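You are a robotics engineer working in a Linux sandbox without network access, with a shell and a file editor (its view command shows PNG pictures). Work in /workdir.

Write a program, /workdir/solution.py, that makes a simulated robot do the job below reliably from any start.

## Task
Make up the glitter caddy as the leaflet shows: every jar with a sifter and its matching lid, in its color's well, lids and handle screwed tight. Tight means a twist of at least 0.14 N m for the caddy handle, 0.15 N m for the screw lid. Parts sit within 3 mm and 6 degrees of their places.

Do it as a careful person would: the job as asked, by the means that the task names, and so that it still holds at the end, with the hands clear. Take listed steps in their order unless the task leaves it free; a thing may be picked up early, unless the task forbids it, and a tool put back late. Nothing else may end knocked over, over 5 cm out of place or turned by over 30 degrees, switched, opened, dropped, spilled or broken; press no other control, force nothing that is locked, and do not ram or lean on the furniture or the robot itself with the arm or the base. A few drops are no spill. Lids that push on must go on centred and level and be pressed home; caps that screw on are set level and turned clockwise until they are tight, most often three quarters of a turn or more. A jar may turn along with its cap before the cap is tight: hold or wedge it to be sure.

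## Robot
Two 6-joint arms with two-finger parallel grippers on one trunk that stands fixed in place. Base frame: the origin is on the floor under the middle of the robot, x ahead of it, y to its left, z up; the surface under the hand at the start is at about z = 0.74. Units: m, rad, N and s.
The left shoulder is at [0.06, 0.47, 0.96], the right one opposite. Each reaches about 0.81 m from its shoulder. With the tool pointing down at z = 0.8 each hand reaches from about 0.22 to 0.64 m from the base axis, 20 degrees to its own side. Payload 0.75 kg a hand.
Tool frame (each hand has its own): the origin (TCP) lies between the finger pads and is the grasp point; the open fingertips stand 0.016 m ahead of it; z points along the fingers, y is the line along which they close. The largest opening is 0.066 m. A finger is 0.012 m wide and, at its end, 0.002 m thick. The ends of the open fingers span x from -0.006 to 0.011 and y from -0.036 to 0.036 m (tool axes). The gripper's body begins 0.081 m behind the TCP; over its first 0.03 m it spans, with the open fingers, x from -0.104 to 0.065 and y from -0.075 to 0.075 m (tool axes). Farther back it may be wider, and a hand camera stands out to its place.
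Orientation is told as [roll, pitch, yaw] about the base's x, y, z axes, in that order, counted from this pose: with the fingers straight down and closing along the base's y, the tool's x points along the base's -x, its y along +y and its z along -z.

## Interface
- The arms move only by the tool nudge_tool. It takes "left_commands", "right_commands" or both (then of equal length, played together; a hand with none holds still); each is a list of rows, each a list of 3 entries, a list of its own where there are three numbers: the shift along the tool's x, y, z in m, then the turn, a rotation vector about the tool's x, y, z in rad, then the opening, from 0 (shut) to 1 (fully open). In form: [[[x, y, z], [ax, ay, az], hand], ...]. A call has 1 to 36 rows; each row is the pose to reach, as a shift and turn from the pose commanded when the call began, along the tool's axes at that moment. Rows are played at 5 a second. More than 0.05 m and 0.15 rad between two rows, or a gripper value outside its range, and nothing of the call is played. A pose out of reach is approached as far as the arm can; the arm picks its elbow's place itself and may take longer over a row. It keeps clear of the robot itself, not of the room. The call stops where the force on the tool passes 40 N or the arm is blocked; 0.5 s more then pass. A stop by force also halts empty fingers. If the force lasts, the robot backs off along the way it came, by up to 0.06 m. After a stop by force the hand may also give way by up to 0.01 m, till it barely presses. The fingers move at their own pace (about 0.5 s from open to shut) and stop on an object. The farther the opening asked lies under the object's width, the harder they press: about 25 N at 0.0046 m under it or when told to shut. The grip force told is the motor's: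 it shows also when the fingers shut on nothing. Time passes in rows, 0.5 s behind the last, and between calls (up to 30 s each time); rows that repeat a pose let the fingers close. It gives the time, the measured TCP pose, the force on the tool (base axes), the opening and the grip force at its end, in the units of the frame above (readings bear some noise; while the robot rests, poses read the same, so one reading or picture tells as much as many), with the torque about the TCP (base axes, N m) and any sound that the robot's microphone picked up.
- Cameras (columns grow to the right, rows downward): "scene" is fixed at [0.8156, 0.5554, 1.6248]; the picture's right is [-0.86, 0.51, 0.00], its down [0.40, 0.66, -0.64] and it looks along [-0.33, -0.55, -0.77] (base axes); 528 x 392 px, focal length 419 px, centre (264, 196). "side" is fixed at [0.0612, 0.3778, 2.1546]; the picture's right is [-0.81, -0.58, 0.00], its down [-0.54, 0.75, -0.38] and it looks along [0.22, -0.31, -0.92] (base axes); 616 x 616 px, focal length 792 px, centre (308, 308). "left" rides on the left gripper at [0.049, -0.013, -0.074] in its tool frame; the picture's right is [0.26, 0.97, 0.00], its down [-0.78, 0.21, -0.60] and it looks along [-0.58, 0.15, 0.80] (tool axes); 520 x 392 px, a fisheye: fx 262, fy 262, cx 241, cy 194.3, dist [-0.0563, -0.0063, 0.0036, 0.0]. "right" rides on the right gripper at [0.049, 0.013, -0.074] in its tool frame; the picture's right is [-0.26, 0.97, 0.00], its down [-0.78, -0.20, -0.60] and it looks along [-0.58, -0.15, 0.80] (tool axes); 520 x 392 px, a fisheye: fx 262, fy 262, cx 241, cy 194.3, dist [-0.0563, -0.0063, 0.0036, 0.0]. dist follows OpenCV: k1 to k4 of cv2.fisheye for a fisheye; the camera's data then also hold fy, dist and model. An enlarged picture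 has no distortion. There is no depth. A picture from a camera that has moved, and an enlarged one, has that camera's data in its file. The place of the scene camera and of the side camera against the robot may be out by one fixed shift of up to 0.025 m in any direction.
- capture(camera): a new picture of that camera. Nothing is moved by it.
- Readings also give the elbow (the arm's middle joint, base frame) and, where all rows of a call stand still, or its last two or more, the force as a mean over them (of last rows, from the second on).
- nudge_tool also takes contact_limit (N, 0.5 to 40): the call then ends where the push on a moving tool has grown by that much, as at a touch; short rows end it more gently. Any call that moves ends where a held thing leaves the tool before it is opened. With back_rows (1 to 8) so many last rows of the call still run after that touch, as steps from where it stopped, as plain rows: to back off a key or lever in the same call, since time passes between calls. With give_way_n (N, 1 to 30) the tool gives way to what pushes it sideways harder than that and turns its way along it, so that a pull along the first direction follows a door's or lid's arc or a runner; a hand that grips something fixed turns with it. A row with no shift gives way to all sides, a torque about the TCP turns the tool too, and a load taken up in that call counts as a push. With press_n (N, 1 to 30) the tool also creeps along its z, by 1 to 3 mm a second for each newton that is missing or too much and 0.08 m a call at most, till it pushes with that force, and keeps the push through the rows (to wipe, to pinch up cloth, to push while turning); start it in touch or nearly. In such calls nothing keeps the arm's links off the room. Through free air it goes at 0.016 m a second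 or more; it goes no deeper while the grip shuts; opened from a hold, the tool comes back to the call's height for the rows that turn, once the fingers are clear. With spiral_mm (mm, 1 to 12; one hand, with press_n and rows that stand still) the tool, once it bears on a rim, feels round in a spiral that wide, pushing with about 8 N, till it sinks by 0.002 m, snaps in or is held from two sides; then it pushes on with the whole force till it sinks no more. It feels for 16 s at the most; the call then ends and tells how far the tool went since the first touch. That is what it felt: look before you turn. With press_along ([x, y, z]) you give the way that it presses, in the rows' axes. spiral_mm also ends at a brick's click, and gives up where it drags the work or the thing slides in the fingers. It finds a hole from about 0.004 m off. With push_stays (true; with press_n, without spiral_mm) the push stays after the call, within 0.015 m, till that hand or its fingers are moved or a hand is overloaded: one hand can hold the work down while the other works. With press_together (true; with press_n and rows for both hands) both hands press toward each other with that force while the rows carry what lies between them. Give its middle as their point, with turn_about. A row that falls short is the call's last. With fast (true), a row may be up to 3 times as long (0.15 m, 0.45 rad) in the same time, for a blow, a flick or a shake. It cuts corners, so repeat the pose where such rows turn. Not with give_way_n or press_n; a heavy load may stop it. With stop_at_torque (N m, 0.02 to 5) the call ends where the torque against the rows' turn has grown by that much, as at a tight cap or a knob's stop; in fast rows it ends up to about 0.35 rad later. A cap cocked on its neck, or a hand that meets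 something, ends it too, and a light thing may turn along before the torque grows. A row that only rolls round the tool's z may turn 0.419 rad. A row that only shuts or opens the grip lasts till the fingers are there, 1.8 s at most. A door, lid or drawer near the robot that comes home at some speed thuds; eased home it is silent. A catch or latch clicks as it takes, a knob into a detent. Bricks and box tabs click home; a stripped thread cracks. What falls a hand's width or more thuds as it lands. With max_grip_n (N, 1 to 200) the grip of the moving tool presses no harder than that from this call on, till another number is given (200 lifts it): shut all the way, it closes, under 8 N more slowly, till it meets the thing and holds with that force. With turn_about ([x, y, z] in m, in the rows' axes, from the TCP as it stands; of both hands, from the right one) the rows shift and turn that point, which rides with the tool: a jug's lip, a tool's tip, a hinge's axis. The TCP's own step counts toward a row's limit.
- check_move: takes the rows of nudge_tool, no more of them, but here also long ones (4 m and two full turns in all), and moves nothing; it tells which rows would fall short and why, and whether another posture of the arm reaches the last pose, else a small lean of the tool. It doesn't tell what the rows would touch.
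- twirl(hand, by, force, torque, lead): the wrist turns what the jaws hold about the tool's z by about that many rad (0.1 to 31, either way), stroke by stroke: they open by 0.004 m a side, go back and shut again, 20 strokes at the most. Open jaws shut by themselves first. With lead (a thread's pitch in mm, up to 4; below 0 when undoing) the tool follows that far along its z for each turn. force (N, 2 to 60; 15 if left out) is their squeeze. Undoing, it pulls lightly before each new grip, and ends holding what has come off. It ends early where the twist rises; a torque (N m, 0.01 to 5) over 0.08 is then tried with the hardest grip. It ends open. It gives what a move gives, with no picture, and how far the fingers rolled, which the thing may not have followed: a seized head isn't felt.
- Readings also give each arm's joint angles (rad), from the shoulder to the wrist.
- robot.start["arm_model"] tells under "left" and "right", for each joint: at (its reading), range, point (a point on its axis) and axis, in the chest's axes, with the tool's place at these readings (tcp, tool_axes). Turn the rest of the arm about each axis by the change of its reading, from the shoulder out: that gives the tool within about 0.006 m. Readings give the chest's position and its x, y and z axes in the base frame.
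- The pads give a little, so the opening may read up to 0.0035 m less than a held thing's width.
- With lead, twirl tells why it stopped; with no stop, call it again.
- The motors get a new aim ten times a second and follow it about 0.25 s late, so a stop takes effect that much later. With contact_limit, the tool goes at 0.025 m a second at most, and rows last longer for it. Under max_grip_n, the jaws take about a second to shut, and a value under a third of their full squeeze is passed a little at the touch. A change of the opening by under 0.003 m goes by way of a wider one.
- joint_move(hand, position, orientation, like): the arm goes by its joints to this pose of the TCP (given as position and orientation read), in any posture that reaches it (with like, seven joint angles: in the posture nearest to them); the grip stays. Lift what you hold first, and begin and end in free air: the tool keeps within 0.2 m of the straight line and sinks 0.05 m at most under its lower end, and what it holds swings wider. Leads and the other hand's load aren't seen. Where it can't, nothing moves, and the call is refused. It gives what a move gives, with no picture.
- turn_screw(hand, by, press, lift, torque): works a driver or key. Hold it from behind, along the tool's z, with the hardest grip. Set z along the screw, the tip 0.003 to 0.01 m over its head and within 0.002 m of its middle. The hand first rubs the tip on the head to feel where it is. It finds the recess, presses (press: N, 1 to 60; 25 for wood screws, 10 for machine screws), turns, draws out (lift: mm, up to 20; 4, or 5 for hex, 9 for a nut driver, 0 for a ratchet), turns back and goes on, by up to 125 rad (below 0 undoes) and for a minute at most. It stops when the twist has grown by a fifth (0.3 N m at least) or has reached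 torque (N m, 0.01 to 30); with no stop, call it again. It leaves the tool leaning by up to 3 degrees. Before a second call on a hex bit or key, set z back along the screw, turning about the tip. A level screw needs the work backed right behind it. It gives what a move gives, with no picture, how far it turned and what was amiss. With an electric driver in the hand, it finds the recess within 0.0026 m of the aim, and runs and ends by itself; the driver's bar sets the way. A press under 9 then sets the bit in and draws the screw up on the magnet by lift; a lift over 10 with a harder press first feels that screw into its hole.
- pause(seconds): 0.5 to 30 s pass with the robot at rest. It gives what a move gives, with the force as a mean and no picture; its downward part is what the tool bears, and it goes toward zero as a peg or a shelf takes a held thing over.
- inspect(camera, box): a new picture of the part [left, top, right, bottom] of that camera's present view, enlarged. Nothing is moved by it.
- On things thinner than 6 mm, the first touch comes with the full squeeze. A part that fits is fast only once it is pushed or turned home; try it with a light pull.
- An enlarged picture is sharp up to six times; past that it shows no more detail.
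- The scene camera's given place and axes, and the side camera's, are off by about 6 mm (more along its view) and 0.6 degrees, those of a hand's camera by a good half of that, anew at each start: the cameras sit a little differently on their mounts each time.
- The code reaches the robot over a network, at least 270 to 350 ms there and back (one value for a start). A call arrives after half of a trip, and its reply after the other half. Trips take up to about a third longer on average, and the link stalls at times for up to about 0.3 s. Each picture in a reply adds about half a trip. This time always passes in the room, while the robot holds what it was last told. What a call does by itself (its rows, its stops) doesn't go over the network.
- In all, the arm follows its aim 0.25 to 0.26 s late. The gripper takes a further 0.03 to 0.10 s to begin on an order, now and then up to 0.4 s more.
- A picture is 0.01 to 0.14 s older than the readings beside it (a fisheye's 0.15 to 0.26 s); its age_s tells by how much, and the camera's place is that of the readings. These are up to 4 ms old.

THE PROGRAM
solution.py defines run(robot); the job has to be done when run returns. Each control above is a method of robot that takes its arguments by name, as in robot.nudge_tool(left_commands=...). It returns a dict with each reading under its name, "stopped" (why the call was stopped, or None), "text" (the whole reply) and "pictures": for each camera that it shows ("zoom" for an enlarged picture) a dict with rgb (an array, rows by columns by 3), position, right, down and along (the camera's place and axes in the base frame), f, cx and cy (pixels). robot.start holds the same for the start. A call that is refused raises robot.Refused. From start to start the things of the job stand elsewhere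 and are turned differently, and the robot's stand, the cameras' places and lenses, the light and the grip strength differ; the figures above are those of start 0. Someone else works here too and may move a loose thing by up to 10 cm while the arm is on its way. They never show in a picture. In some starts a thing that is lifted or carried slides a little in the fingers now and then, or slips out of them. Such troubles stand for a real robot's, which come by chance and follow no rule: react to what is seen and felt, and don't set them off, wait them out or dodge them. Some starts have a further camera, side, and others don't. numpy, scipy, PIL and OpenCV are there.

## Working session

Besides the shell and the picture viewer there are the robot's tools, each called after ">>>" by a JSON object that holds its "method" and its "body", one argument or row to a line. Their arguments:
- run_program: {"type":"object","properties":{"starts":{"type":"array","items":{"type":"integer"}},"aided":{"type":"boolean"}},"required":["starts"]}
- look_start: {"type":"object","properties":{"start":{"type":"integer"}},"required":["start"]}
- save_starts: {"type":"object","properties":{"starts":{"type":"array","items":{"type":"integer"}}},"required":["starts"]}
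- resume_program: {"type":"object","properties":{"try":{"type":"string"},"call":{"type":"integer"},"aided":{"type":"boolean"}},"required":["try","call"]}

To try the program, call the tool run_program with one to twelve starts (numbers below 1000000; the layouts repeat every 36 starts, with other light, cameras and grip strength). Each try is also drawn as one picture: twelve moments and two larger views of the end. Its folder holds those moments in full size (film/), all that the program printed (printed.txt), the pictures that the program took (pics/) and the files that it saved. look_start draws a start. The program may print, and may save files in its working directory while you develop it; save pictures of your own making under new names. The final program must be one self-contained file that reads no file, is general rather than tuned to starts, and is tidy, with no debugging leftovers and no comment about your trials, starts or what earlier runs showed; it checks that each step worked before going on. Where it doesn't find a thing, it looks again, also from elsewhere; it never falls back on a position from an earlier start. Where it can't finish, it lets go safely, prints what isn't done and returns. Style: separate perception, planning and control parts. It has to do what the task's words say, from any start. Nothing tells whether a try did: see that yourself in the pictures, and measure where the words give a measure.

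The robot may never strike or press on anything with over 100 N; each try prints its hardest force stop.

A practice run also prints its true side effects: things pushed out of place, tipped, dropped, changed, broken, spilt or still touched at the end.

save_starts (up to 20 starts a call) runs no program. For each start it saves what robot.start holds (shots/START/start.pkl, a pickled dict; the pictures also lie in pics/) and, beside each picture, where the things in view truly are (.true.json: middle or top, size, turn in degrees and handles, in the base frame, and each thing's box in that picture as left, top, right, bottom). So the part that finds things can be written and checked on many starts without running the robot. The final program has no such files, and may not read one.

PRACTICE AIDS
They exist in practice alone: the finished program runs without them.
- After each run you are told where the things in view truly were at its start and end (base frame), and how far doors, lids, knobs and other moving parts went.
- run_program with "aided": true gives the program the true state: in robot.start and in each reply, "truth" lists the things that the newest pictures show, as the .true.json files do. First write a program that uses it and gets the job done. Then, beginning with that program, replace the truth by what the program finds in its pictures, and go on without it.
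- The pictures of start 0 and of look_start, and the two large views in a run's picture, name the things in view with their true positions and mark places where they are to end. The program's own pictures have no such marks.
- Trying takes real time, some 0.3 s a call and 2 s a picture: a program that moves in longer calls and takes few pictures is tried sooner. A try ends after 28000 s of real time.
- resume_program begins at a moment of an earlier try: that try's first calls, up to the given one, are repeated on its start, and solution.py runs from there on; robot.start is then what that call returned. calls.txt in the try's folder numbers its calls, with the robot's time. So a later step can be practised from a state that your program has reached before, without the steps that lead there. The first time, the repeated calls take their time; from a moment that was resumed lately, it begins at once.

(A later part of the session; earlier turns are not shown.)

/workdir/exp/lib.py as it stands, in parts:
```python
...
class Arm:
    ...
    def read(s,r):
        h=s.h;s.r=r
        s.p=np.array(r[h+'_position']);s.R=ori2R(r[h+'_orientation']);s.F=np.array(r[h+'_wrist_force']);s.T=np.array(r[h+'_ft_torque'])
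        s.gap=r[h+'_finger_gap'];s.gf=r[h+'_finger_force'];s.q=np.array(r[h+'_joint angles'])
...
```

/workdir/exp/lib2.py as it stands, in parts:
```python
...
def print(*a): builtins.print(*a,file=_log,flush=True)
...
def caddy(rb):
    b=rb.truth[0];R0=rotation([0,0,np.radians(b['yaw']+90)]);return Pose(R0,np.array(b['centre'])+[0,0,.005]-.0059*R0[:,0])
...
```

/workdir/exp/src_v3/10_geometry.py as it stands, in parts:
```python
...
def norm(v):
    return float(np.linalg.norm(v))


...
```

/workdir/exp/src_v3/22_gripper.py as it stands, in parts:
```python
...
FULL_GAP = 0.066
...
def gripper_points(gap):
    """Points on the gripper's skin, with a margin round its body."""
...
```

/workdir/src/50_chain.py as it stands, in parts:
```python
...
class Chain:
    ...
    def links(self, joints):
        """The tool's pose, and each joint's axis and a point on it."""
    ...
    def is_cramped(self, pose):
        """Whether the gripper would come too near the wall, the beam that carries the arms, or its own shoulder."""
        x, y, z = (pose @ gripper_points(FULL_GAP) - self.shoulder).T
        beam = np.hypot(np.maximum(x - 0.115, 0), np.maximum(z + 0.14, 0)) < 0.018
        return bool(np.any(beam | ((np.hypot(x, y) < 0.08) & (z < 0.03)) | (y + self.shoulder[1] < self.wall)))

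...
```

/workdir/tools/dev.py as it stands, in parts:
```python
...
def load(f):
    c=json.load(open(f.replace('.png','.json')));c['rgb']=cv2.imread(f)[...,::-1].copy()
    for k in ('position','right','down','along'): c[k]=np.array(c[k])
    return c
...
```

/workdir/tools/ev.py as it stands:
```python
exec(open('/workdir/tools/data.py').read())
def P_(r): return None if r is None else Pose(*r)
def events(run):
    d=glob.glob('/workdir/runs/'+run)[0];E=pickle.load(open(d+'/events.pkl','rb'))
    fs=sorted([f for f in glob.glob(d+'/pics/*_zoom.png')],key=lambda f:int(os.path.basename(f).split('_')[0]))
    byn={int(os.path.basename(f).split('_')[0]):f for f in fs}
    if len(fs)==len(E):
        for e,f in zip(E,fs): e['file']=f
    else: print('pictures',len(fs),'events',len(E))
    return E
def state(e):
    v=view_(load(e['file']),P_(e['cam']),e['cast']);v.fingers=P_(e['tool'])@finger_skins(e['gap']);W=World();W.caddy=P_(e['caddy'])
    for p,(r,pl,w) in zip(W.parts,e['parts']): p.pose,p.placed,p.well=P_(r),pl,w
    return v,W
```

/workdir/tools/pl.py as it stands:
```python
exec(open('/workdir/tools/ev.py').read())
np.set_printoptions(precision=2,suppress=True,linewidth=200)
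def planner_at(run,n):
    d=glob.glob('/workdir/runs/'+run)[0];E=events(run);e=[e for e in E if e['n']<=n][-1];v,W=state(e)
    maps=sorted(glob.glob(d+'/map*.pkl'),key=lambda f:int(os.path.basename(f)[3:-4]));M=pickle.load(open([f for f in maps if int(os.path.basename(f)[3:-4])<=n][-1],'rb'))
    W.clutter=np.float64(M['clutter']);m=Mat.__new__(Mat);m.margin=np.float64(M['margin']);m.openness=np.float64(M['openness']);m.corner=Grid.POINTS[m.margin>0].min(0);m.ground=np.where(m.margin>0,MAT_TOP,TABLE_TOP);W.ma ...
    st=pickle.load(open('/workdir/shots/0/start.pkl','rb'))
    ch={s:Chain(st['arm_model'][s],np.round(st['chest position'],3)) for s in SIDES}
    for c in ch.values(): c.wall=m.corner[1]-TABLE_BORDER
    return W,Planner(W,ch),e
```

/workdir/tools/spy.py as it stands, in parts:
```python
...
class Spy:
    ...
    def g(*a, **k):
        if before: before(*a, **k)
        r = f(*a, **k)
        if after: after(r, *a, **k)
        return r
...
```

>>> {"method": "run_program", "body": {
  "starts": [0,5,33,13],
  "aided": true
}}

```text
start 0: the program ran to its end; ended at 1402 s after 762 calls; force stops 0; side effects: caddy handle is still touched; picture: runs/034_start0/film.png
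truly, at the start (base frame, m): caddy base middle [0.536, -0.05, 0.765], turned -90.0 degrees; sifter middle [0.542, 0.376, 0.756], turned -60.0 degrees; sealed glitter jar middle [0.38, 0.257, 0.776], turned -104.0 degrees; sifter middle [0.409, 0.131, 0.756], turned 63.0 degrees; sealed glitter jar middle [0.479, 0.093, 0.776], turned 16.0 degrees; sifter middle [0.3, -0.011, 0.748], turned -166.0 degrees; sealed glitter jar middle [0.457, 0.228, 0.776], turned -31.0 degrees; sifter middle [0.442, -0.18, 0.756], turned 96.0 degrees; sealed glitter jar middle [0.369, 0.395, 0.773], turned -144.0 degrees; sifter middle [0.569, -0.425, 0.756], turned 164.0 degrees; sealed glitter jar middle [0.6, 0.135, 0.776], turned -2.0 degrees; caddy handle middle [0.697, -0.455, 0.794], turned 138.0 degrees; screw lid middle [0.33, -0.282, 0.758], turned -80.0 degrees; screw lid middle [0.476, -0.344, 0.759], turned -43.0 degrees; screw lid middle [0.411, -0.437, 0.759], turned -151.0 degrees; screw lid middle [0.337, -0.199, 0.759], turned 49.0 degrees
truly, at the end (base frame, m): caddy base middle [0.431, -0.12, 0.765], turned -90.0 degrees; sifter middle [0.444, -0.061, 0.812], turned 137.0 degrees; sealed glitter jar middle [0.488, -0.119, 0.782], turned -30.0 degrees; sifter middle [0.375, -0.082, 0.812], turned -41.0 degrees; sealed glitter jar middle [0.443, -0.062, 0.782], turned -100.0 degrees; sifter middle [0.376, -0.155, 0.812], turned -148.0 degrees; sealed glitter jar middle [0.375, -0.082, 0.782], turned -155.0 degrees; sifter middle [0.488, -0.118, 0.812], turned -165.0 degrees; sealed glitter jar middle [0.375, -0.154, 0.782], turned 85.0 degrees; sifter middle [0.443, -0.178, 0.812], turned 168.0 degrees; sealed glitter jar middle [0.444, -0.178, 0.782],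 turned -72.0 degrees; caddy handle middle [0.315, -0.476, 0.991], turned 122.0 degrees; screw lid middle [0.488, -0.119, 0.811], turned 13.0 degrees; screw lid middle [0.443, -0.062, 0.811], turned -61.0 degrees; screw lid middle [0.375, -0.082, 0.811], turned -148.0 degrees; screw lid middle [0.375, -0.154, 0.811], turned -136.0 degrees
Stopped: too many tries with the handle. Not done: handle
done 15/16, calls 762, pictures 151, cpu 52 s, setbacks 20

start 5: the program ran to its end; ended at 2777 s after 1301 calls; force stops 0; side effects: none; picture: runs/034_start5/film.png
truly, at the start (base frame, m): caddy base middle [0.536, -0.05, 0.765], turned -90.0 degrees; sifter middle [0.328, 0.329, 0.753], turned -60.0 degrees; sealed glitter jar middle [0.593, 0.277, 0.776], turned -13.0 degrees; sifter middle [0.389, -0.026, 0.756], turned -42.0 degrees; sealed glitter jar middle [0.347, 0.124, 0.776], turned -74.0 degrees; sifter middle [0.329, -0.204, 0.753], turned -34.0 degrees; sealed glitter jar middle [0.433, 0.289, 0.776], turned -1.0 degrees; sifter middle [0.529, -0.33, 0.756], turned 129.0 degrees; sealed glitter jar middle [0.419, 0.19, 0.776], turned 53.0 degrees; sifter middle [0.317, -0.301, 0.748], turned -130.0 degrees; sealed glitter jar middle [0.51, 0.124, 0.776], turned -55.0 degrees; caddy handle middle [0.473, -0.366, 0.804], turned -92.0 degrees; screw lid middle [0.754, -0.323, 0.751], turned -27.0 degrees; screw lid middle [0.613, -0.232, 0.759], turned -157.0 degrees; screw lid middle [0.4, -0.108, 0.759], turned -92.0 degrees; screw lid middle [0.614, -0.485, 0.758], turned 149.0 degrees
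truly, at the end (base frame, m): caddy base middle [0.424, -0.1, 0.765], turned -96.0 degrees; sifter middle [0.372, -0.058, 0.812], turned 99.0 degrees; sealed glitter jar middle [0.48, -0.105, 0.782], turned 122.0 degrees; sifter middle [0.366, -0.13, 0.812], turned -104.0 degrees; sealed glitter jar middle [0.444, -0.041, 0.782], turned -165.0 degrees; sifter middle [0.48, -0.104, 0.812], turned 161.0 degrees; sealed glitter jar middle [0.373, -0.058, 0.782], turned 10.0 degrees; sifter middle [0.433, -0.158, 0.812], turned -80.0 degrees; sealed glitter jar middle [0.365, -0.129, 0.782], turned -161.0 degrees; sifter middle [0.444, -0.041, 0.812], turned 165.0 degrees; sealed glitter jar middle [0.433, -0.158, 0.782], turned 56.0 degrees; caddy handle middle [0.419, -0.099, 0.826], turned 91.0 degrees; screw lid middle [0.48, -0.105, 0.811], turned -132.0 degrees; screw lid middle [0.444, -0.041, 0.811], turned 127.0 degrees; screw lid middle [0.373, -0.058, 0.811], turned 154.0 degrees; screw lid middle [0.365, -0.129, 0.811], turned -129.0 degrees
Stopped: too many tries with the lid for the blue well. Not done: lid for the blue well
done 15/16, calls 1301, pictures 400, cpu 414 s, setbacks 11

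start 33: the program ran to its end; ended at 2729 s after 1294 calls; force stops 2, the hardest at 53 N; side effects: none; picture: runs/034_start33/film.png
truly, at the start (base frame, m): caddy base middle [0.486, 0.0, 0.765], turned -90.0 degrees; sifter middle [0.465, 0.129, 0.756], turned 89.0 degrees; sealed glitter jar middle [0.524, 0.409, 0.776], turned 58.0 degrees; sifter middle [0.449, -0.147, 0.756], turned 83.0 degrees; sealed glitter jar middle [0.467, 0.484, 0.768], turned -82.0 degrees; sifter middle [0.3, -0.298, 0.756], turned 132.0 degrees; sealed glitter jar middle [0.326, 0.444, 0.773], turned -131.0 degrees; sifter middle [0.278, -0.085, 0.753], turned -14.0 degrees; sealed glitter jar middle [0.473, 0.211, 0.776], turned 159.0 degrees; sifter middle [0.589, -0.157, 0.756], turned -129.0 degrees; sealed glitter jar middle [0.27, 0.278, 0.773], turned -79.0 degrees; caddy handle middle [0.647, -0.363, 0.794], turned -110.0 degrees; screw lid middle [0.347, -0.435, 0.758], turned -62.0 degrees; screw lid middle [0.585, -0.267, 0.759], turned 73.0 degrees; screw lid middle [0.327, -0.221, 0.759], turned -131.0 degrees; screw lid middle [0.536, -0.412, 0.759], turned -1.0 degrees
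truly, at the end (base frame, m): caddy base middle [0.381, -0.077, 0.765], turned -89.0 degrees; sifter middle [0.325, -0.04, 0.812], turned -22.0 degrees; sealed glitter jar middle [0.478, -0.191, 0.77], turned 88.0 degrees; sifter middle [0.395, -0.017, 0.812], turned 16.0 degrees; sealed glitter jar middle [0.394, -0.016, 0.782], turned 162.0 degrees; sifter middle [0.507, -0.193, 0.771], turned -91.0 degrees; sealed glitter jar middle [0.325, -0.04, 0.782], turned 44.0 degrees; sifter middle [0.327, -0.114, 0.812], turned -76.0 degrees; sealed glitter jar middle [0.326, -0.114, 0.782], turned 111.0 degrees; sifter middle [0.395, -0.136, 0.812], turned 144.0 degrees; sealed glitter jar middle [0.394, -0.136, 0.782], turned 179.0 degrees; caddy handle middle [0.375, -0.077, 0.826], turned 102.0 degrees; screw lid middle [0.506, -0.192, 0.77], turned -92.0 degrees; screw lid middle [0.394, -0.016, 0.811], turned 56.0 degrees; screw lid middle [0.325, -0.04, 0.811], turned -143.0 degrees; screw lid middle [0.326, -0.114, 0.811], turned 67.0 degrees
Stopped: too many tries with the sifter for the pink well. Not done: lid for the pink well, sifter for the pink well
done 14/16, calls 1294, pictures 385, cpu 411 s, setbacks 18

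start 13: the program ran to its end; ended at 2215 s after 1040 calls; force stops 0; side effects: none; picture: runs/034_start13/film.png
truly, at the start (base frame, m): caddy base middle [0.536, -0.05, 0.765], turned -90.0 degrees; sifter middle [0.634, 0.151, 0.756], turned -127.0 degrees; sealed glitter jar middle [0.518, 0.376, 0.776], turned -121.0 degrees; sifter middle [0.326, -0.257, 0.753], turned 94.0 degrees; sealed glitter jar middle [0.313, 0.284, 0.772], turned 153.0 degrees; sifter middle [0.365, 0.195, 0.756], turned -134.0 degrees; sealed glitter jar middle [0.393, 0.431, 0.762], turned -3.0 degrees; sifter middle [0.387, -0.094, 0.756], turned -86.0 degrees; sealed glitter jar middle [0.491, 0.236, 0.776], turned 21.0 degrees; sifter middle [0.446, -0.216, 0.756], turned 141.0 degrees; sealed glitter jar middle [0.539, 0.134, 0.776], turned -153.0 degrees; caddy handle middle [0.654, -0.388, 0.804], turned -5.0 degrees; screw lid middle [0.371, -0.359, 0.759], turned -28.0 degrees; screw lid middle [0.518, -0.403, 0.759], turned 63.0 degrees; screw lid middle [0.566, -0.325, 0.759], turned -140.0 degrees; screw lid middle [0.644, -0.47, 0.759], turned -67.0 degrees
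truly, at the end (base frame, m): caddy base middle [0.428, -0.117, 0.765], turned -90.0 degrees; sifter middle [0.442, -0.057, 0.812], turned 93.0 degrees; sealed glitter jar middle [0.485, -0.116, 0.782], turned 132.0 degrees; sifter middle [0.373, -0.153, 0.812], turned 68.0 degrees; sealed glitter jar middle [0.441, -0.057, 0.782], turned 176.0 degrees; sifter middle [0.371, -0.081, 0.812], turned -148.0 degrees; sealed glitter jar middle [0.371, -0.081, 0.782], turned -171.0 degrees; sifter middle [0.44, -0.176, 0.812], turned -95.0 degrees; sealed glitter jar middle [0.372, -0.154, 0.782], turned -127.0 degrees; sifter middle [0.485, -0.116, 0.812], turned 90.0 degrees; sealed glitter jar middle [0.44, -0.177, 0.782], turned -175.0 degrees; caddy handle middle [0.654, -0.388, 0.804], turned -5.0 degrees; screw lid middle [0.485, -0.116, 0.811], turned -7.0 degrees; screw lid middle [0.441, -0.057, 0.811], turned 49.0 degrees; screw lid middle [0.566, -0.325, 0.759], turned -140.0 degrees; screw lid middle [0.644, -0.47, 0.759], turned -67.0 degrees
Stopped: too many tries with the lid for the pink well. Not done: lid for the pink well, lid for the green well, lid for the blue well, lid for the purple well, handle
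done 11/16, calls 1040, pictures 377, cpu 404 s, setbacks 11
```

```bash
cd /workdir; for s in 0 5 33 13; do echo == $s; grep "SETBACK\|DRAG\|PICK.*handle" runs/034_start$s/log.txt | cut -c1-170; done
```

```text
== 0
DRAG [ 420.  -120.   770.1]
PICK t1247 brown handle [ 705.  -447.5  795.7] ax[6.2 0.1 7.9] right cost 4.3/7.3 slant 65 gap 51 [ 567. -444.  804.] ax[0. 0.]
SETBACK #670 stopped in row 16 (right hand): the arm was blocked; the commanded pose is now the measured one sup 0.62 vis 0.78
SETBACK #675 stopped in row 5 (right hand): the arm was blocked (forearm on something outside); the commanded pose is now the measured one sup 0.57 vis 0.82
SETBACK #680 stopped in row 5 (right hand): the arm was blocked (forearm on something outside); the commanded pose is now the measured one sup 0.58 vis 0.84
SETBACK #685 stopped in row 5 (right hand): the arm was blocked (forearm on something outside); the commanded pose is now the measured one sup 0.55 vis 0.82
SETBACK #690 stopped in row 5 (right hand): the arm was blocked (forearm on something outside); the commanded pose is now the measured one sup 0.58 vis 0.83
SETBACK #695 stopped in row 5 (right hand): the arm was blocked (forearm on something outside); the commanded pose is now the measured one sup 0.56 vis 0.82
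SETBACK #700 stopped in row 5 (right hand): the arm was blocked (forearm on something outside); the commanded pose is now the measured one sup 0.54 vis 0.82
SETBACK #705 stopped in row 6 (right hand): the arm was blocked; the commanded pose is now the measured one sup 0.53 vis 0.82
SETBACK #710 stopped in row 5 (right hand): the arm was blocked (forearm on something outside); the commanded pose is now the measured one sup 0.51 vis 0.84
SETBACK #715 stopped in row 4 (right hand): the arm was blocked (forearm on something outside); the commanded pose is now the measured one sup 0.52 vis 0.83
SETBACK #720 stopped in row 5 (right hand): the arm was blocked (forearm on something outside); the commanded pose is now the measured one sup 0.49 vis 0.83
SETBACK #725 stopped in row 5 (right hand): the arm was blocked (forearm on something outside); the commanded pose is now the measured one sup 0.50 vis 0.81
SETBACK #730 stopped in row 4 (right hand): the arm was blocked (forearm on something outside); the commanded pose is now the measured one sup 0.51 vis 0.81
SETBACK #735 stopped in row 5 (right hand): the arm was blocked (forearm on something outside); the commanded pose is now the measured one sup 0.50 vis 0.82
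SETBACK #740 stopped in row 5 (right hand): the arm was blocked (forearm on something outside); the commanded pose is now the measured one sup 0.48 vis 0.82
SETBACK #745 stopped in row 5 (right hand): the arm was blocked (forearm on something outside); the commanded pose is now the measured one sup 0.49 vis 0.81
SETBACK #745 too many tries with the handle sup 0.49 vis 0.81
SETBACK #750 stopped in row 5 (right hand): the arm was blocked (forearm on something outside); the commanded pose is now the measured one sup 0.50 vis 0.81
SETBACK #755 stopped in row 5 (right hand): the arm was blocked; the commanded pose is now the measured one sup 0.50 vis 0.82
SETBACK #760 stopped in row 5 (right hand): the arm was blocked; the commanded pose is now the measured one sup 0.50 vis 0.81
== 5
DRAG [ 408.  -108.   768.3]
SETBACK #142 the jar for the purple well isn't where it was sup -0.36 vis 1.00
PICK t1397 brown handle [ 467.6 -365.8  805. ] ax[0. 0.] right cost 0.0/0.0 slant 0 gap 51 seat
SETBACK #759 the handle doesn't sit in its place sup 0.73 vis 1.00
SETBACK #792 the lid for the blue well isn't where it was sup 0.49 vis 1.00
SETBACK #863 the lid for the blue well wasn't found sup 0.87 vis 1.00
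SETBACK #935 the lid for the blue well wasn't found sup 0.86 vis 1.00
SETBACK #1006 the lid for the blue well wasn't found sup 0.87 vis 1.00
SETBACK #1078 the lid for the blue well wasn't found sup 0.86 vis 0.99
SETBACK #1149 the lid for the blue well wasn't found sup 0.87 vis 1.00
SETBACK #1221 the lid for the blue well wasn't found sup 0.86 vis 0.99
SETBACK #1292 the lid for the blue well wasn't found sup 0.87 vis 1.00
SETBACK #1300 too many tries with the lid for the blue well sup 0.86 vis 0.99
== 33
SETBACK #77 the fingers missed the sifter sup 1.08 vis 1.00
DRAG [378.  -78.  767.8]
SETBACK #564 the lid for the purple well sits badly in the fingers sup 0.90 vis 0.51
PICK t1275 brown handle [ 654.8 -356.3  792.5] ax[36.5  0.6] right cost 0.5/3.9 slant 80 gap 51 [ 552. -276.  804.] ax[0. 0.]
SETBACK #695 the handle isn't where it was sup 0.12 vis 0.48
PICK t1384 brown handle [ 595.3 -179.9  758.3] ax[9.9 1.3 0.3] right cost 8.4/14.7 slant 115 gap 51 [ 525.  -216.   764.7] ax[-4.8  8.8 -0. ]
PICK t1427 brown handle [ 525.9 -216.3  760.8] ax[-4.7  8.8  0.9] right cost 0.1/3.0 slant 65 gap 51 [ 525. -216.  804.] ax[0. 0.]
SETBACK #767 stopped in row 16 (right hand): the force on the tool passed its limit at 40 N (the readings are from after the stop); the commanded pose is now the measured
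SETBACK #772 stopped in row 5 (right hand): the arm was blocked; the commanded pose is now the measured one sup 0.77 vis 0.82
SETBACK #779 the handle slipped out of the fingers sup 0.76 vis 0.84
PICK t1513 brown handle [ 468.  -261.2  761. ] ax[-1.3 -9.9  0.9] right cost 0.5/2.7 slant 38 gap 51 [ 468. -261.  804.] ax[0. 0.]
PICK t1548 brown handle [ 469.8 -260.5  804.5] ax[ 0.2 -0.2] right cost 0.0/0.0 slant 0 gap 51 seat
SETBACK #874 the lid for the pink well isn't where it was sup 0.16 vis 1.00
SETBACK #908 the sifter for the pink well isn't where it was sup 0.85 vis 0.90
SETBACK #917 the lid for the pink well isn't where it was sup 0.31 vis 0.76
SETBACK #929 the sifter for the pink well isn't where it was sup -0.04 vis 1.00
SETBACK #984 the sifter for the pink well isn't where it was sup -0.04 vis 1.00
SETBACK #1039 the sifter for the pink well isn't where it was sup -0.04 vis 1.00
SETBACK #1108 the sifter for the pink well wasn't found sup -0.04 vis 1.00
SETBACK #1163 the sifter for the pink well isn't where it was sup -0.04 vis 1.00
SETBACK #1218 the sifter for the pink well isn't where it was sup -0.04 vis 1.00
SETBACK #1278 stopped in row 4 (right hand): the force on the tool passed its limit at 53 N (the readings are from after the stop); the commanded pose is now the measured
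SETBACK #1293 the sifter for the pink well isn't where it was sup 0.87 vis 1.00
SETBACK #1293 too many tries with the sifter for the pink well sup 0.87 vis 1.00
== 13
DRAG [ 414.  -114.   768.8]
SETBACK #356 the sifter for the gold well can't be set down as it is held sup 0.72 vis 0.66
SETBACK #407 the sifter for the green well sits badly in the fingers sup 0.74 vis 0.65
SETBACK #507 the lid for the pink well isn't where it was sup 0.34 vis 0.76
SETBACK #579 the lid for the pink well wasn't found sup 0.84 vis 1.00
SETBACK #656 the lid for the pink well isn't where it was sup 0.89 vis 1.00
SETBACK #734 the lid for the pink well isn't where it was sup 0.83 vis 1.00
SETBACK #812 the lid for the pink well isn't where it was sup 0.83 vis 1.00
SETBACK #890 the lid for the pink well isn't where it was sup 0.83 vis 1.00
SETBACK #961 the lid for the pink well wasn't found sup 0.84 vis 1.00
SETBACK #1039 the lid for the pink well isn't where it was sup 0.89 vis 1.00
SETBACK #1039 too many tries with the lid for the pink well sup 0.89 vis 1.00
```

```bash
cd /workdir && sed -n '/PICK t1247/,/SETBACK #680/p' runs/034_start0/log.txt | cut -c1-200; python - <<'EOF'
import cv2,glob
f=sorted(glob.glob('runs/034_start0/film/*'))
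print(f[-3:],cv2.imread(f[-1]).shape,cv2.imread('runs/034_start0/film.png').shape)
EOF
```

```text
PICK t1247 brown handle [ 705.  -447.5  795.7] ax[6.2 0.1 7.9] right cost 4.3/7.3 slant 65 gap 51 [ 567. -444.  804.] ax[0. 0.]
  #659 nudge r 6  t1252 [ 697.9 -446.2  901.4] q6 0.07 F [10  1  0] Tz -0.06 gap 66.0/0  
  #660 zoom ['pick', 'spot']
 spot sup 0.75 vis 0.98 [ 705.1 -447.9  795.3] ax[6.3 0.1 7.8] TRUE d[ 0.6  1.7 -1.3] tilt 38 yaw 138.0
  #661 nudge r 5  t1255 [ 708.8 -446.4  866.8] q6 0.07 F [-14  -1   0] Tz -0.01 gap 50.9/0  
  #662 nudge r 4  t1256 [ 721.5 -448.5  843.2] q6 0.07 F [-15   0   1] Tz 0.00 gap 50.9/0  
  #663 nudge r 3  t1258 [ 723.9 -448.5  841.3] q6 0.06 F [-14  -1   1] Tz -0.05 gap 50.9/0  
  #664 nudge r 2  t1259 [ 725.6 -447.1  841.6] q6 0.07 F [-7 -1  1] Tz -0.03 gap 50.9/0  
 lined [-1.4  0.3  4.6]
  #665 nudge r 3  t1260 [ 727.7 -447.   835.6] q6 0.07 F [-15   0   2] Tz -0.06 gap 50.9/0  
  #666 nudge r 2  t1262 [ 729.9 -446.7  836.5] q6 0.07 F [2 0 2] Tz -0.04 gap 32.4/25  
  #667 nudge r 7  t1265 [ 728.5 -446.4  894.1] q6 0.06 F [-1  0 -5] Tz 0.02 gap 32.4/25  
  #668 zoom ['pick', 'check_hold']
 hold sup 0.62 vis 0.78 grip pt [ 1.3 -0.3  8.2] ax [63.8  0.3] [ 705.5 -447.5  852.8] ax[6.1 0.2 7.9] TRUE d[0.2 0.3 0.2] tilt 38 yaw 138.0
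  #669 nudge r 28  t1269 [ 535.4 -570.6 1122.1] q6 -0.89 F [11 -4  5] Tz 0.17 gap 32.4/25 stopped in row 16 (right hand): the arm was blocked; the commanded pose is now the measured one ['the right fo
SETBACK #670 stopped in row 16 (right hand): the arm was blocked; the commanded pose is now the measured one sup 0.62 vis 0.78
  #671 joint r 0  t1272 [ 536.6 -570.8 1118.8] q6 -0.89 F [12 -5  6] Tz 0.10 gap 32.4/25  ['hardest press of base, trunk or arm so far: 33 N']
  #672 nudge r 4  t1274 [ 526.5 -567.1 1137.3] q6 -0.85 F [ 0  0 -4] Tz -0.16 gap 32.4/25  ['hardest press of base, trunk or arm so far: 33 N']
  #673 zoom ['clear', 'check_hold']
 hold sup 0.57 vis 0.82 grip pt [ 0.5 -1.   8. ] ax [64.1  0. ] [ 503.5 -573.3 1097.9] ax[5.9 2.2 7.8] TRUE d[ 0.5 -1.  -0.9] tilt 39 yaw -168.0
  #674 nudge r 16  t1276 [ 501.9 -552.9 1140. ] q6 -1.13 F [-6  5 -4] Tz 0.10 gap 32.4/25 stopped in row 5 (right hand): the arm was blocked (forearm on something outside); the commanded pose is now t
SETBACK #675 stopped in row 5 (right hand): the arm was blocked (forearm on something outside); the commanded pose is now the measured one sup 0.57 vis 0.82
  #676 joint r 0  t1279 [ 502.9 -554.8 1140.1] q6 -1.12 F [ 4 -4  4] Tz 0.14 gap 32.4/25  ['hardest press of base, trunk or arm so far: 35 N']
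  #677 nudge r 3  t1280 [ 498.9 -552.2 1158.3] q6 -1.05 F [-11   6  -8] Tz -0.16 gap 32.4/25  ['hardest press of base, trunk or arm so far: 35 N']
  #678 zoom ['clear', 'check_hold']
 hold sup 0.58 vis 0.84 grip pt [-0.3 -1.5  8.3] ax [64.7 -0.3] [ 481.6 -560.5 1116.8] ax[27.3 18.3] TRUE d[-0.7 -1.  -0.8] tilt 33 yaw -151.0
  #679 nudge r 16  t1283 [ 485.5 -544.6 1151.1] q6 -1.30 F [-5  3 -4] Tz 0.16 gap 32.4/25 stopped in row 5 (right hand): the arm was blocked (forearm on something outside); the commanded pose is now t
SETBACK #680 stopped in row 5 (right hand): the arm was blocked (forearm on something outside); the commanded pose is now the measured one sup 0.58 vis 0.84
['runs/034_start0/film/09_992s.png', 'runs/034_start0/film/10_1159s.png', 'runs/034_start0/film/11_1402s.png'] (400, 640, 3) (1000, 1280, 3)
```

View /workdir/runs/034_start0/film.png

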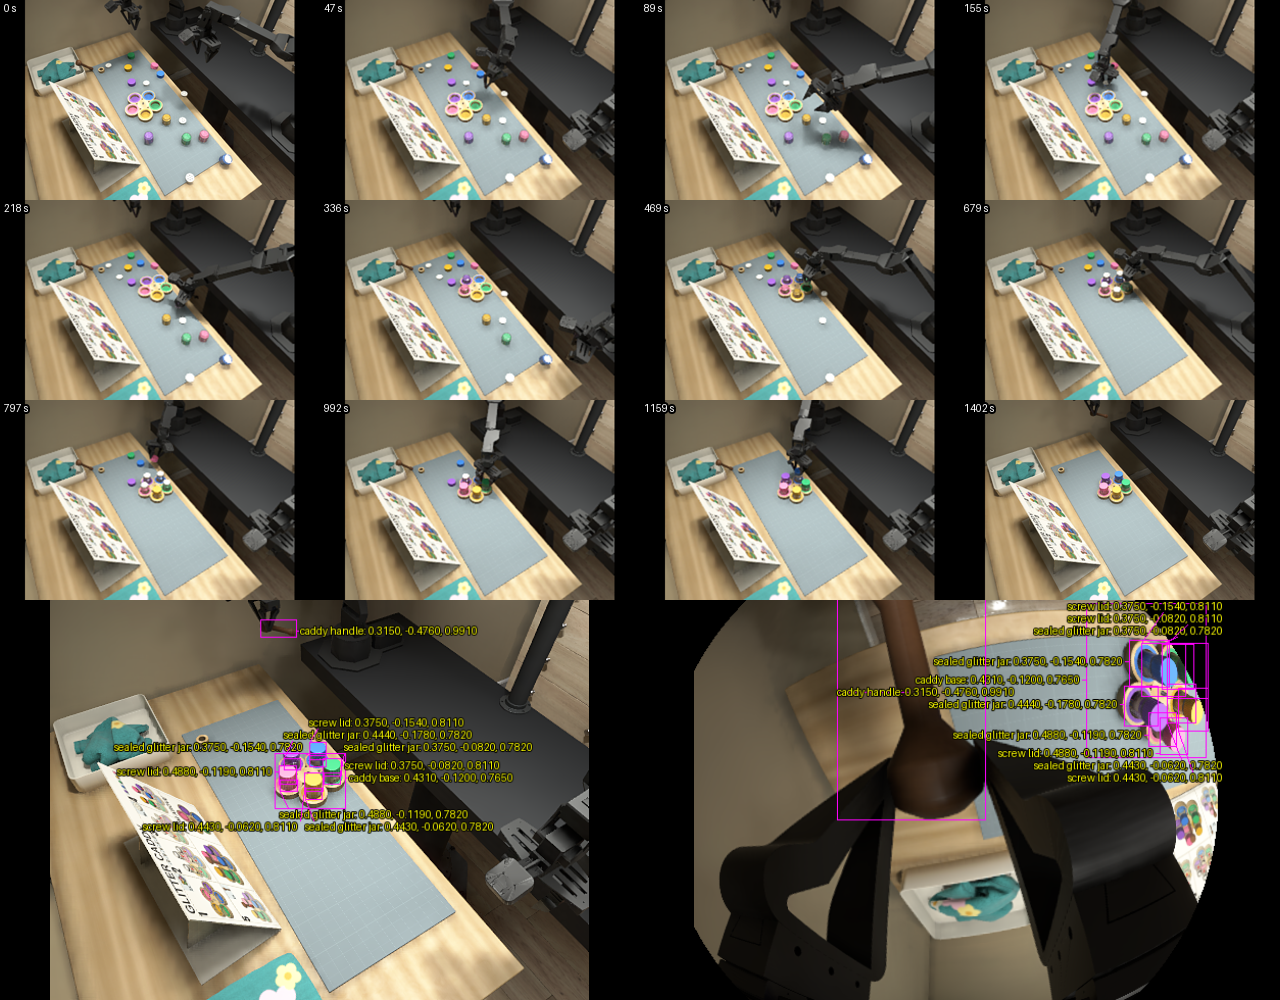

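```bash
cd /workdir && cat > tools/mv.py <<'EOF'
exec(open('/workdir/tools/pl.py').read())
run,lo,hi=sys.argv[1],int(sys.argv[2]),int(sys.argv[3])
W,P,e=planner_at(run,lo);print('wall',P.chains['right'].wall,W.mat.corner,'caddy',W.caddy.p)
for m in pickle.load(open('runs/%s/moves.pkl'%run,'rb')):
    if lo<=m[0]<=hi and m[2]=='nudge_tool':
        c=P.chains[m[1]];t,ax,pv=c.links(m[6]);g=c.links(m[5]);print(m[0],m[6],t.p,t.z,'wr',pv[3],'min y %.3f'%(t@gripper_points(FULL_GAP))[:,1].min(),c.is_cramped(t),*(('| goal',m[5],g[0].p,'wr',g[2][3]) if norm(m[5]-m[6])>.1 else ()))
EOF
python tools/mv.py 034_start0 667 705; python tools/mv.py 034_start33 764 779; grep "#669\|#674" runs/034_start0/log.txt | cut -c150-500
```

```text
wall -0.691 [ 0.34 -0.47  0.  ] caddy [ 0.43 -0.11  0.77]
667 [ 0.05  0.97  0.64 -0.08  1.11  0.06] [ 0.72 -0.45  0.89] [ 0.42 -0.06 -0.91] wr [ 0.64 -0.44  1.07] min y -0.529 False
669 [-0.43  0.54  0.69  0.58  1.96 -0.89] [ 0.53 -0.57  1.12] [ 0.12  0.5  -0.86] wr [ 0.5  -0.67  1.29] min y -0.717 True | goal [-1.16  0.78  1.29  0.78  1.86 -2.3 ] [ 0.35 -0.78  0.89] wr [ 0.27 -0.94  0.99]
672 [-0.43  0.53  0.66  0.58  2.   -0.85] [ 0.52 -0.57  1.13] [ 0.12  0.5  -0.86] wr [ 0.5  -0.67  1.3 ] min y -0.713 True
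674 [-0.44  0.48  0.76  0.66  2.07 -1.13] [ 0.5  -0.56  1.13] [ 0.03  0.59 -0.81] wr [ 0.49 -0.67  1.29] min y -0.714 True | goal [-1.29  0.73  1.39  0.69  1.9  -2.43] [ 0.28 -0.79  0.89] wr [ 0.2  -0.95  0.98]
677 [-0.44  0.51  0.65  0.69  2.13 -1.05] [ 0.49 -0.56  1.15] [ 0.03  0.58 -0.81] wr [ 0.49 -0.67  1.31] min y -0.713 True
679 [-0.45  0.48  0.75  0.72  2.15 -1.3 ] [ 0.48 -0.55  1.14] [-0.04  0.63 -0.78] wr [ 0.49 -0.67  1.3 ] min y -0.710 True | goal [-1.35  0.76  1.36  0.65  1.95 -2.47] [ 0.25 -0.8   0.89] wr [ 0.17 -0.96  0.98]
682 [-0.45  0.5   0.65  0.75  2.16 -1.22] [ 0.49 -0.55  1.16] [ 0.01  0.62 -0.78] wr [ 0.48 -0.67  1.32] min y -0.709 True
684 [-0.45  0.48  0.73  0.77  2.15 -1.42] [ 0.48 -0.54  1.15] [-0.02  0.65 -0.76] wr [ 0.48 -0.67  1.31] min y -0.706 True | goal [-1.37  0.76  1.36  0.65  1.96 -2.47] [ 0.24 -0.8   0.89] wr [ 0.16 -0.97  0.98]
687 [-0.45  0.49  0.65  0.8   2.16 -1.34] [ 0.48 -0.54  1.17] [ 0.02  0.65 -0.76] wr [ 0.48 -0.67  1.32] min y -0.705 True
689 [-0.45  0.47  0.73  0.8   2.15 -1.5 ] [ 0.48 -0.54  1.16] [-0.01  0.67 -0.74] wr [ 0.48 -0.67  1.31] min y -0.703 True | goal [-1.37  0.79  1.31  0.65  1.98 -2.46] [ 0.24 -0.81  0.89] wr [ 0.16 -0.97  0.98]
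692 [-0.45  0.47  0.66  0.83  2.16 -1.44] [ 0.48 -0.54  1.18] [ 0.03  0.67 -0.74] wr [ 0.47 -0.67  1.33] min y -0.702 True
694 [-0.46  0.45  0.75  0.83  2.15 -1.59] [ 0.47 -0.54  1.17] [-0.    0.69 -0.73] wr [ 0.48 -0.67  1.31] min y -0.701 True | goal [-1.36  0.78  1.32  0.65  1.97 -2.46] [ 0.25 -0.81  0.89] wr [ 0.17 -0.97  0.98]
697 [-0.46  0.46  0.66  0.86  2.16 -1.51] [ 0.48 -0.54  1.19] [ 0.04  0.69 -0.73] wr [ 0.47 -0.67  1.33] min y -0.700 True
699 [-0.46  0.44  0.74  0.86  2.15 -1.67] [ 0.47 -0.54  1.18] [ 0.01  0.7  -0.72] wr [ 0.47 -0.68  1.32] min y -0.702 True | goal [-1.36  0.79  1.31  0.66  1.98 -2.45] [ 0.25 -0.81  0.89] wr [ 0.17 -0.97  0.98]
702 [-0.46  0.47  0.63  0.89  2.17 -1.58] [ 0.48 -0.53  1.19] [ 0.04  0.7  -0.72] wr [ 0.47 -0.67  1.34] min y -0.698 True
704 [-0.46  0.45  0.71  0.88  2.16 -1.68] [ 0.48 -0.53  1.18] [ 0.02  0.7  -0.71] wr [ 0.47 -0.67  1.32] min y -0.702 True | goal [-1.33  0.76  1.36  0.67  1.94 -2.45] [ 0.26 -0.8   0.89] wr [ 0.18 -0.96  0.98]
wall -0.643 [ 0.29 -0.42  0.  ] caddy [ 0.38 -0.07  0.77]
764 [ 0.7   0.76  1.21 -0.37  1.24 -1.21] [ 0.5  -0.19  0.83] [ 0.18 -0.29 -0.94] wr [ 0.46 -0.13  1.02] min y -0.242 False
766 [-0.29  0.98  0.77  0.65  2.05 -2.  ] [ 0.53 -0.5   0.9 ] [-0.4   0.68 -0.62] wr [ 0.61 -0.64  1.03] min y -0.671 True | goal [-0.54  1.11  0.63  0.88  2.16 -2.19] [ 0.52 -0.6   0.9 ] wr [ 0.57 -0.77  0.99]
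769 [-0.29  0.96  0.74  0.65  2.09 -1.97] [ 0.53 -0.5   0.92] [-0.4   0.67 -0.62] wr [ 0.61 -0.63  1.05] min y -0.670 True
771 [-0.3   0.86  0.9   0.67  2.06 -2.07] [ 0.52 -0.49  0.93] [-0.4   0.7  -0.59] wr [ 0.6  -0.63  1.05] min y -0.669 True | goal [-1.34  0.72  1.44  0.74  1.92 -2.52] [ 0.27 -0.79  0.91] wr [ 0.18 -0.95  0.98]
774 [-0.3   0.85  0.86  0.68  2.09 -2.03] [ 0.52 -0.5   0.95] [-0.41  0.69 -0.59] wr [ 0.6  -0.63  1.07] min y -0.669 True
776 [ 0.33  0.75  0.64 -0.05  2.16  0.05] [ 0.5  -0.33  1.01] [-0.36 -0.17 -0.92] wr [ 0.57 -0.29  1.19] min y -0.397 False
777 [ 0.94  0.77  0.66 -0.94  2.15  1.81] [ 0.44 -0.18  1.06] [ 0.27 -0.78 -0.56] wr [ 0.38 -0.02  1.17] min y -0.208 False
778 [ 0.98  1.1   0.68 -0.7   2.14  2.32] [ 0.4  -0.15  0.88] [ 0.08 -0.85 -0.52] wr [0.39 0.02 0.98] min y -0.171 False
mmanded pose is now the measured one ['the right forearm leant on something, up to 36 N', 'hardest press of base, trunk or arm so far: 33 N']
 on something outside); the commanded pose is now the measured one ['the right forearm leant on something, up to 37 N', 'hardest press of base, trunk or arm so far: 35 N']
```

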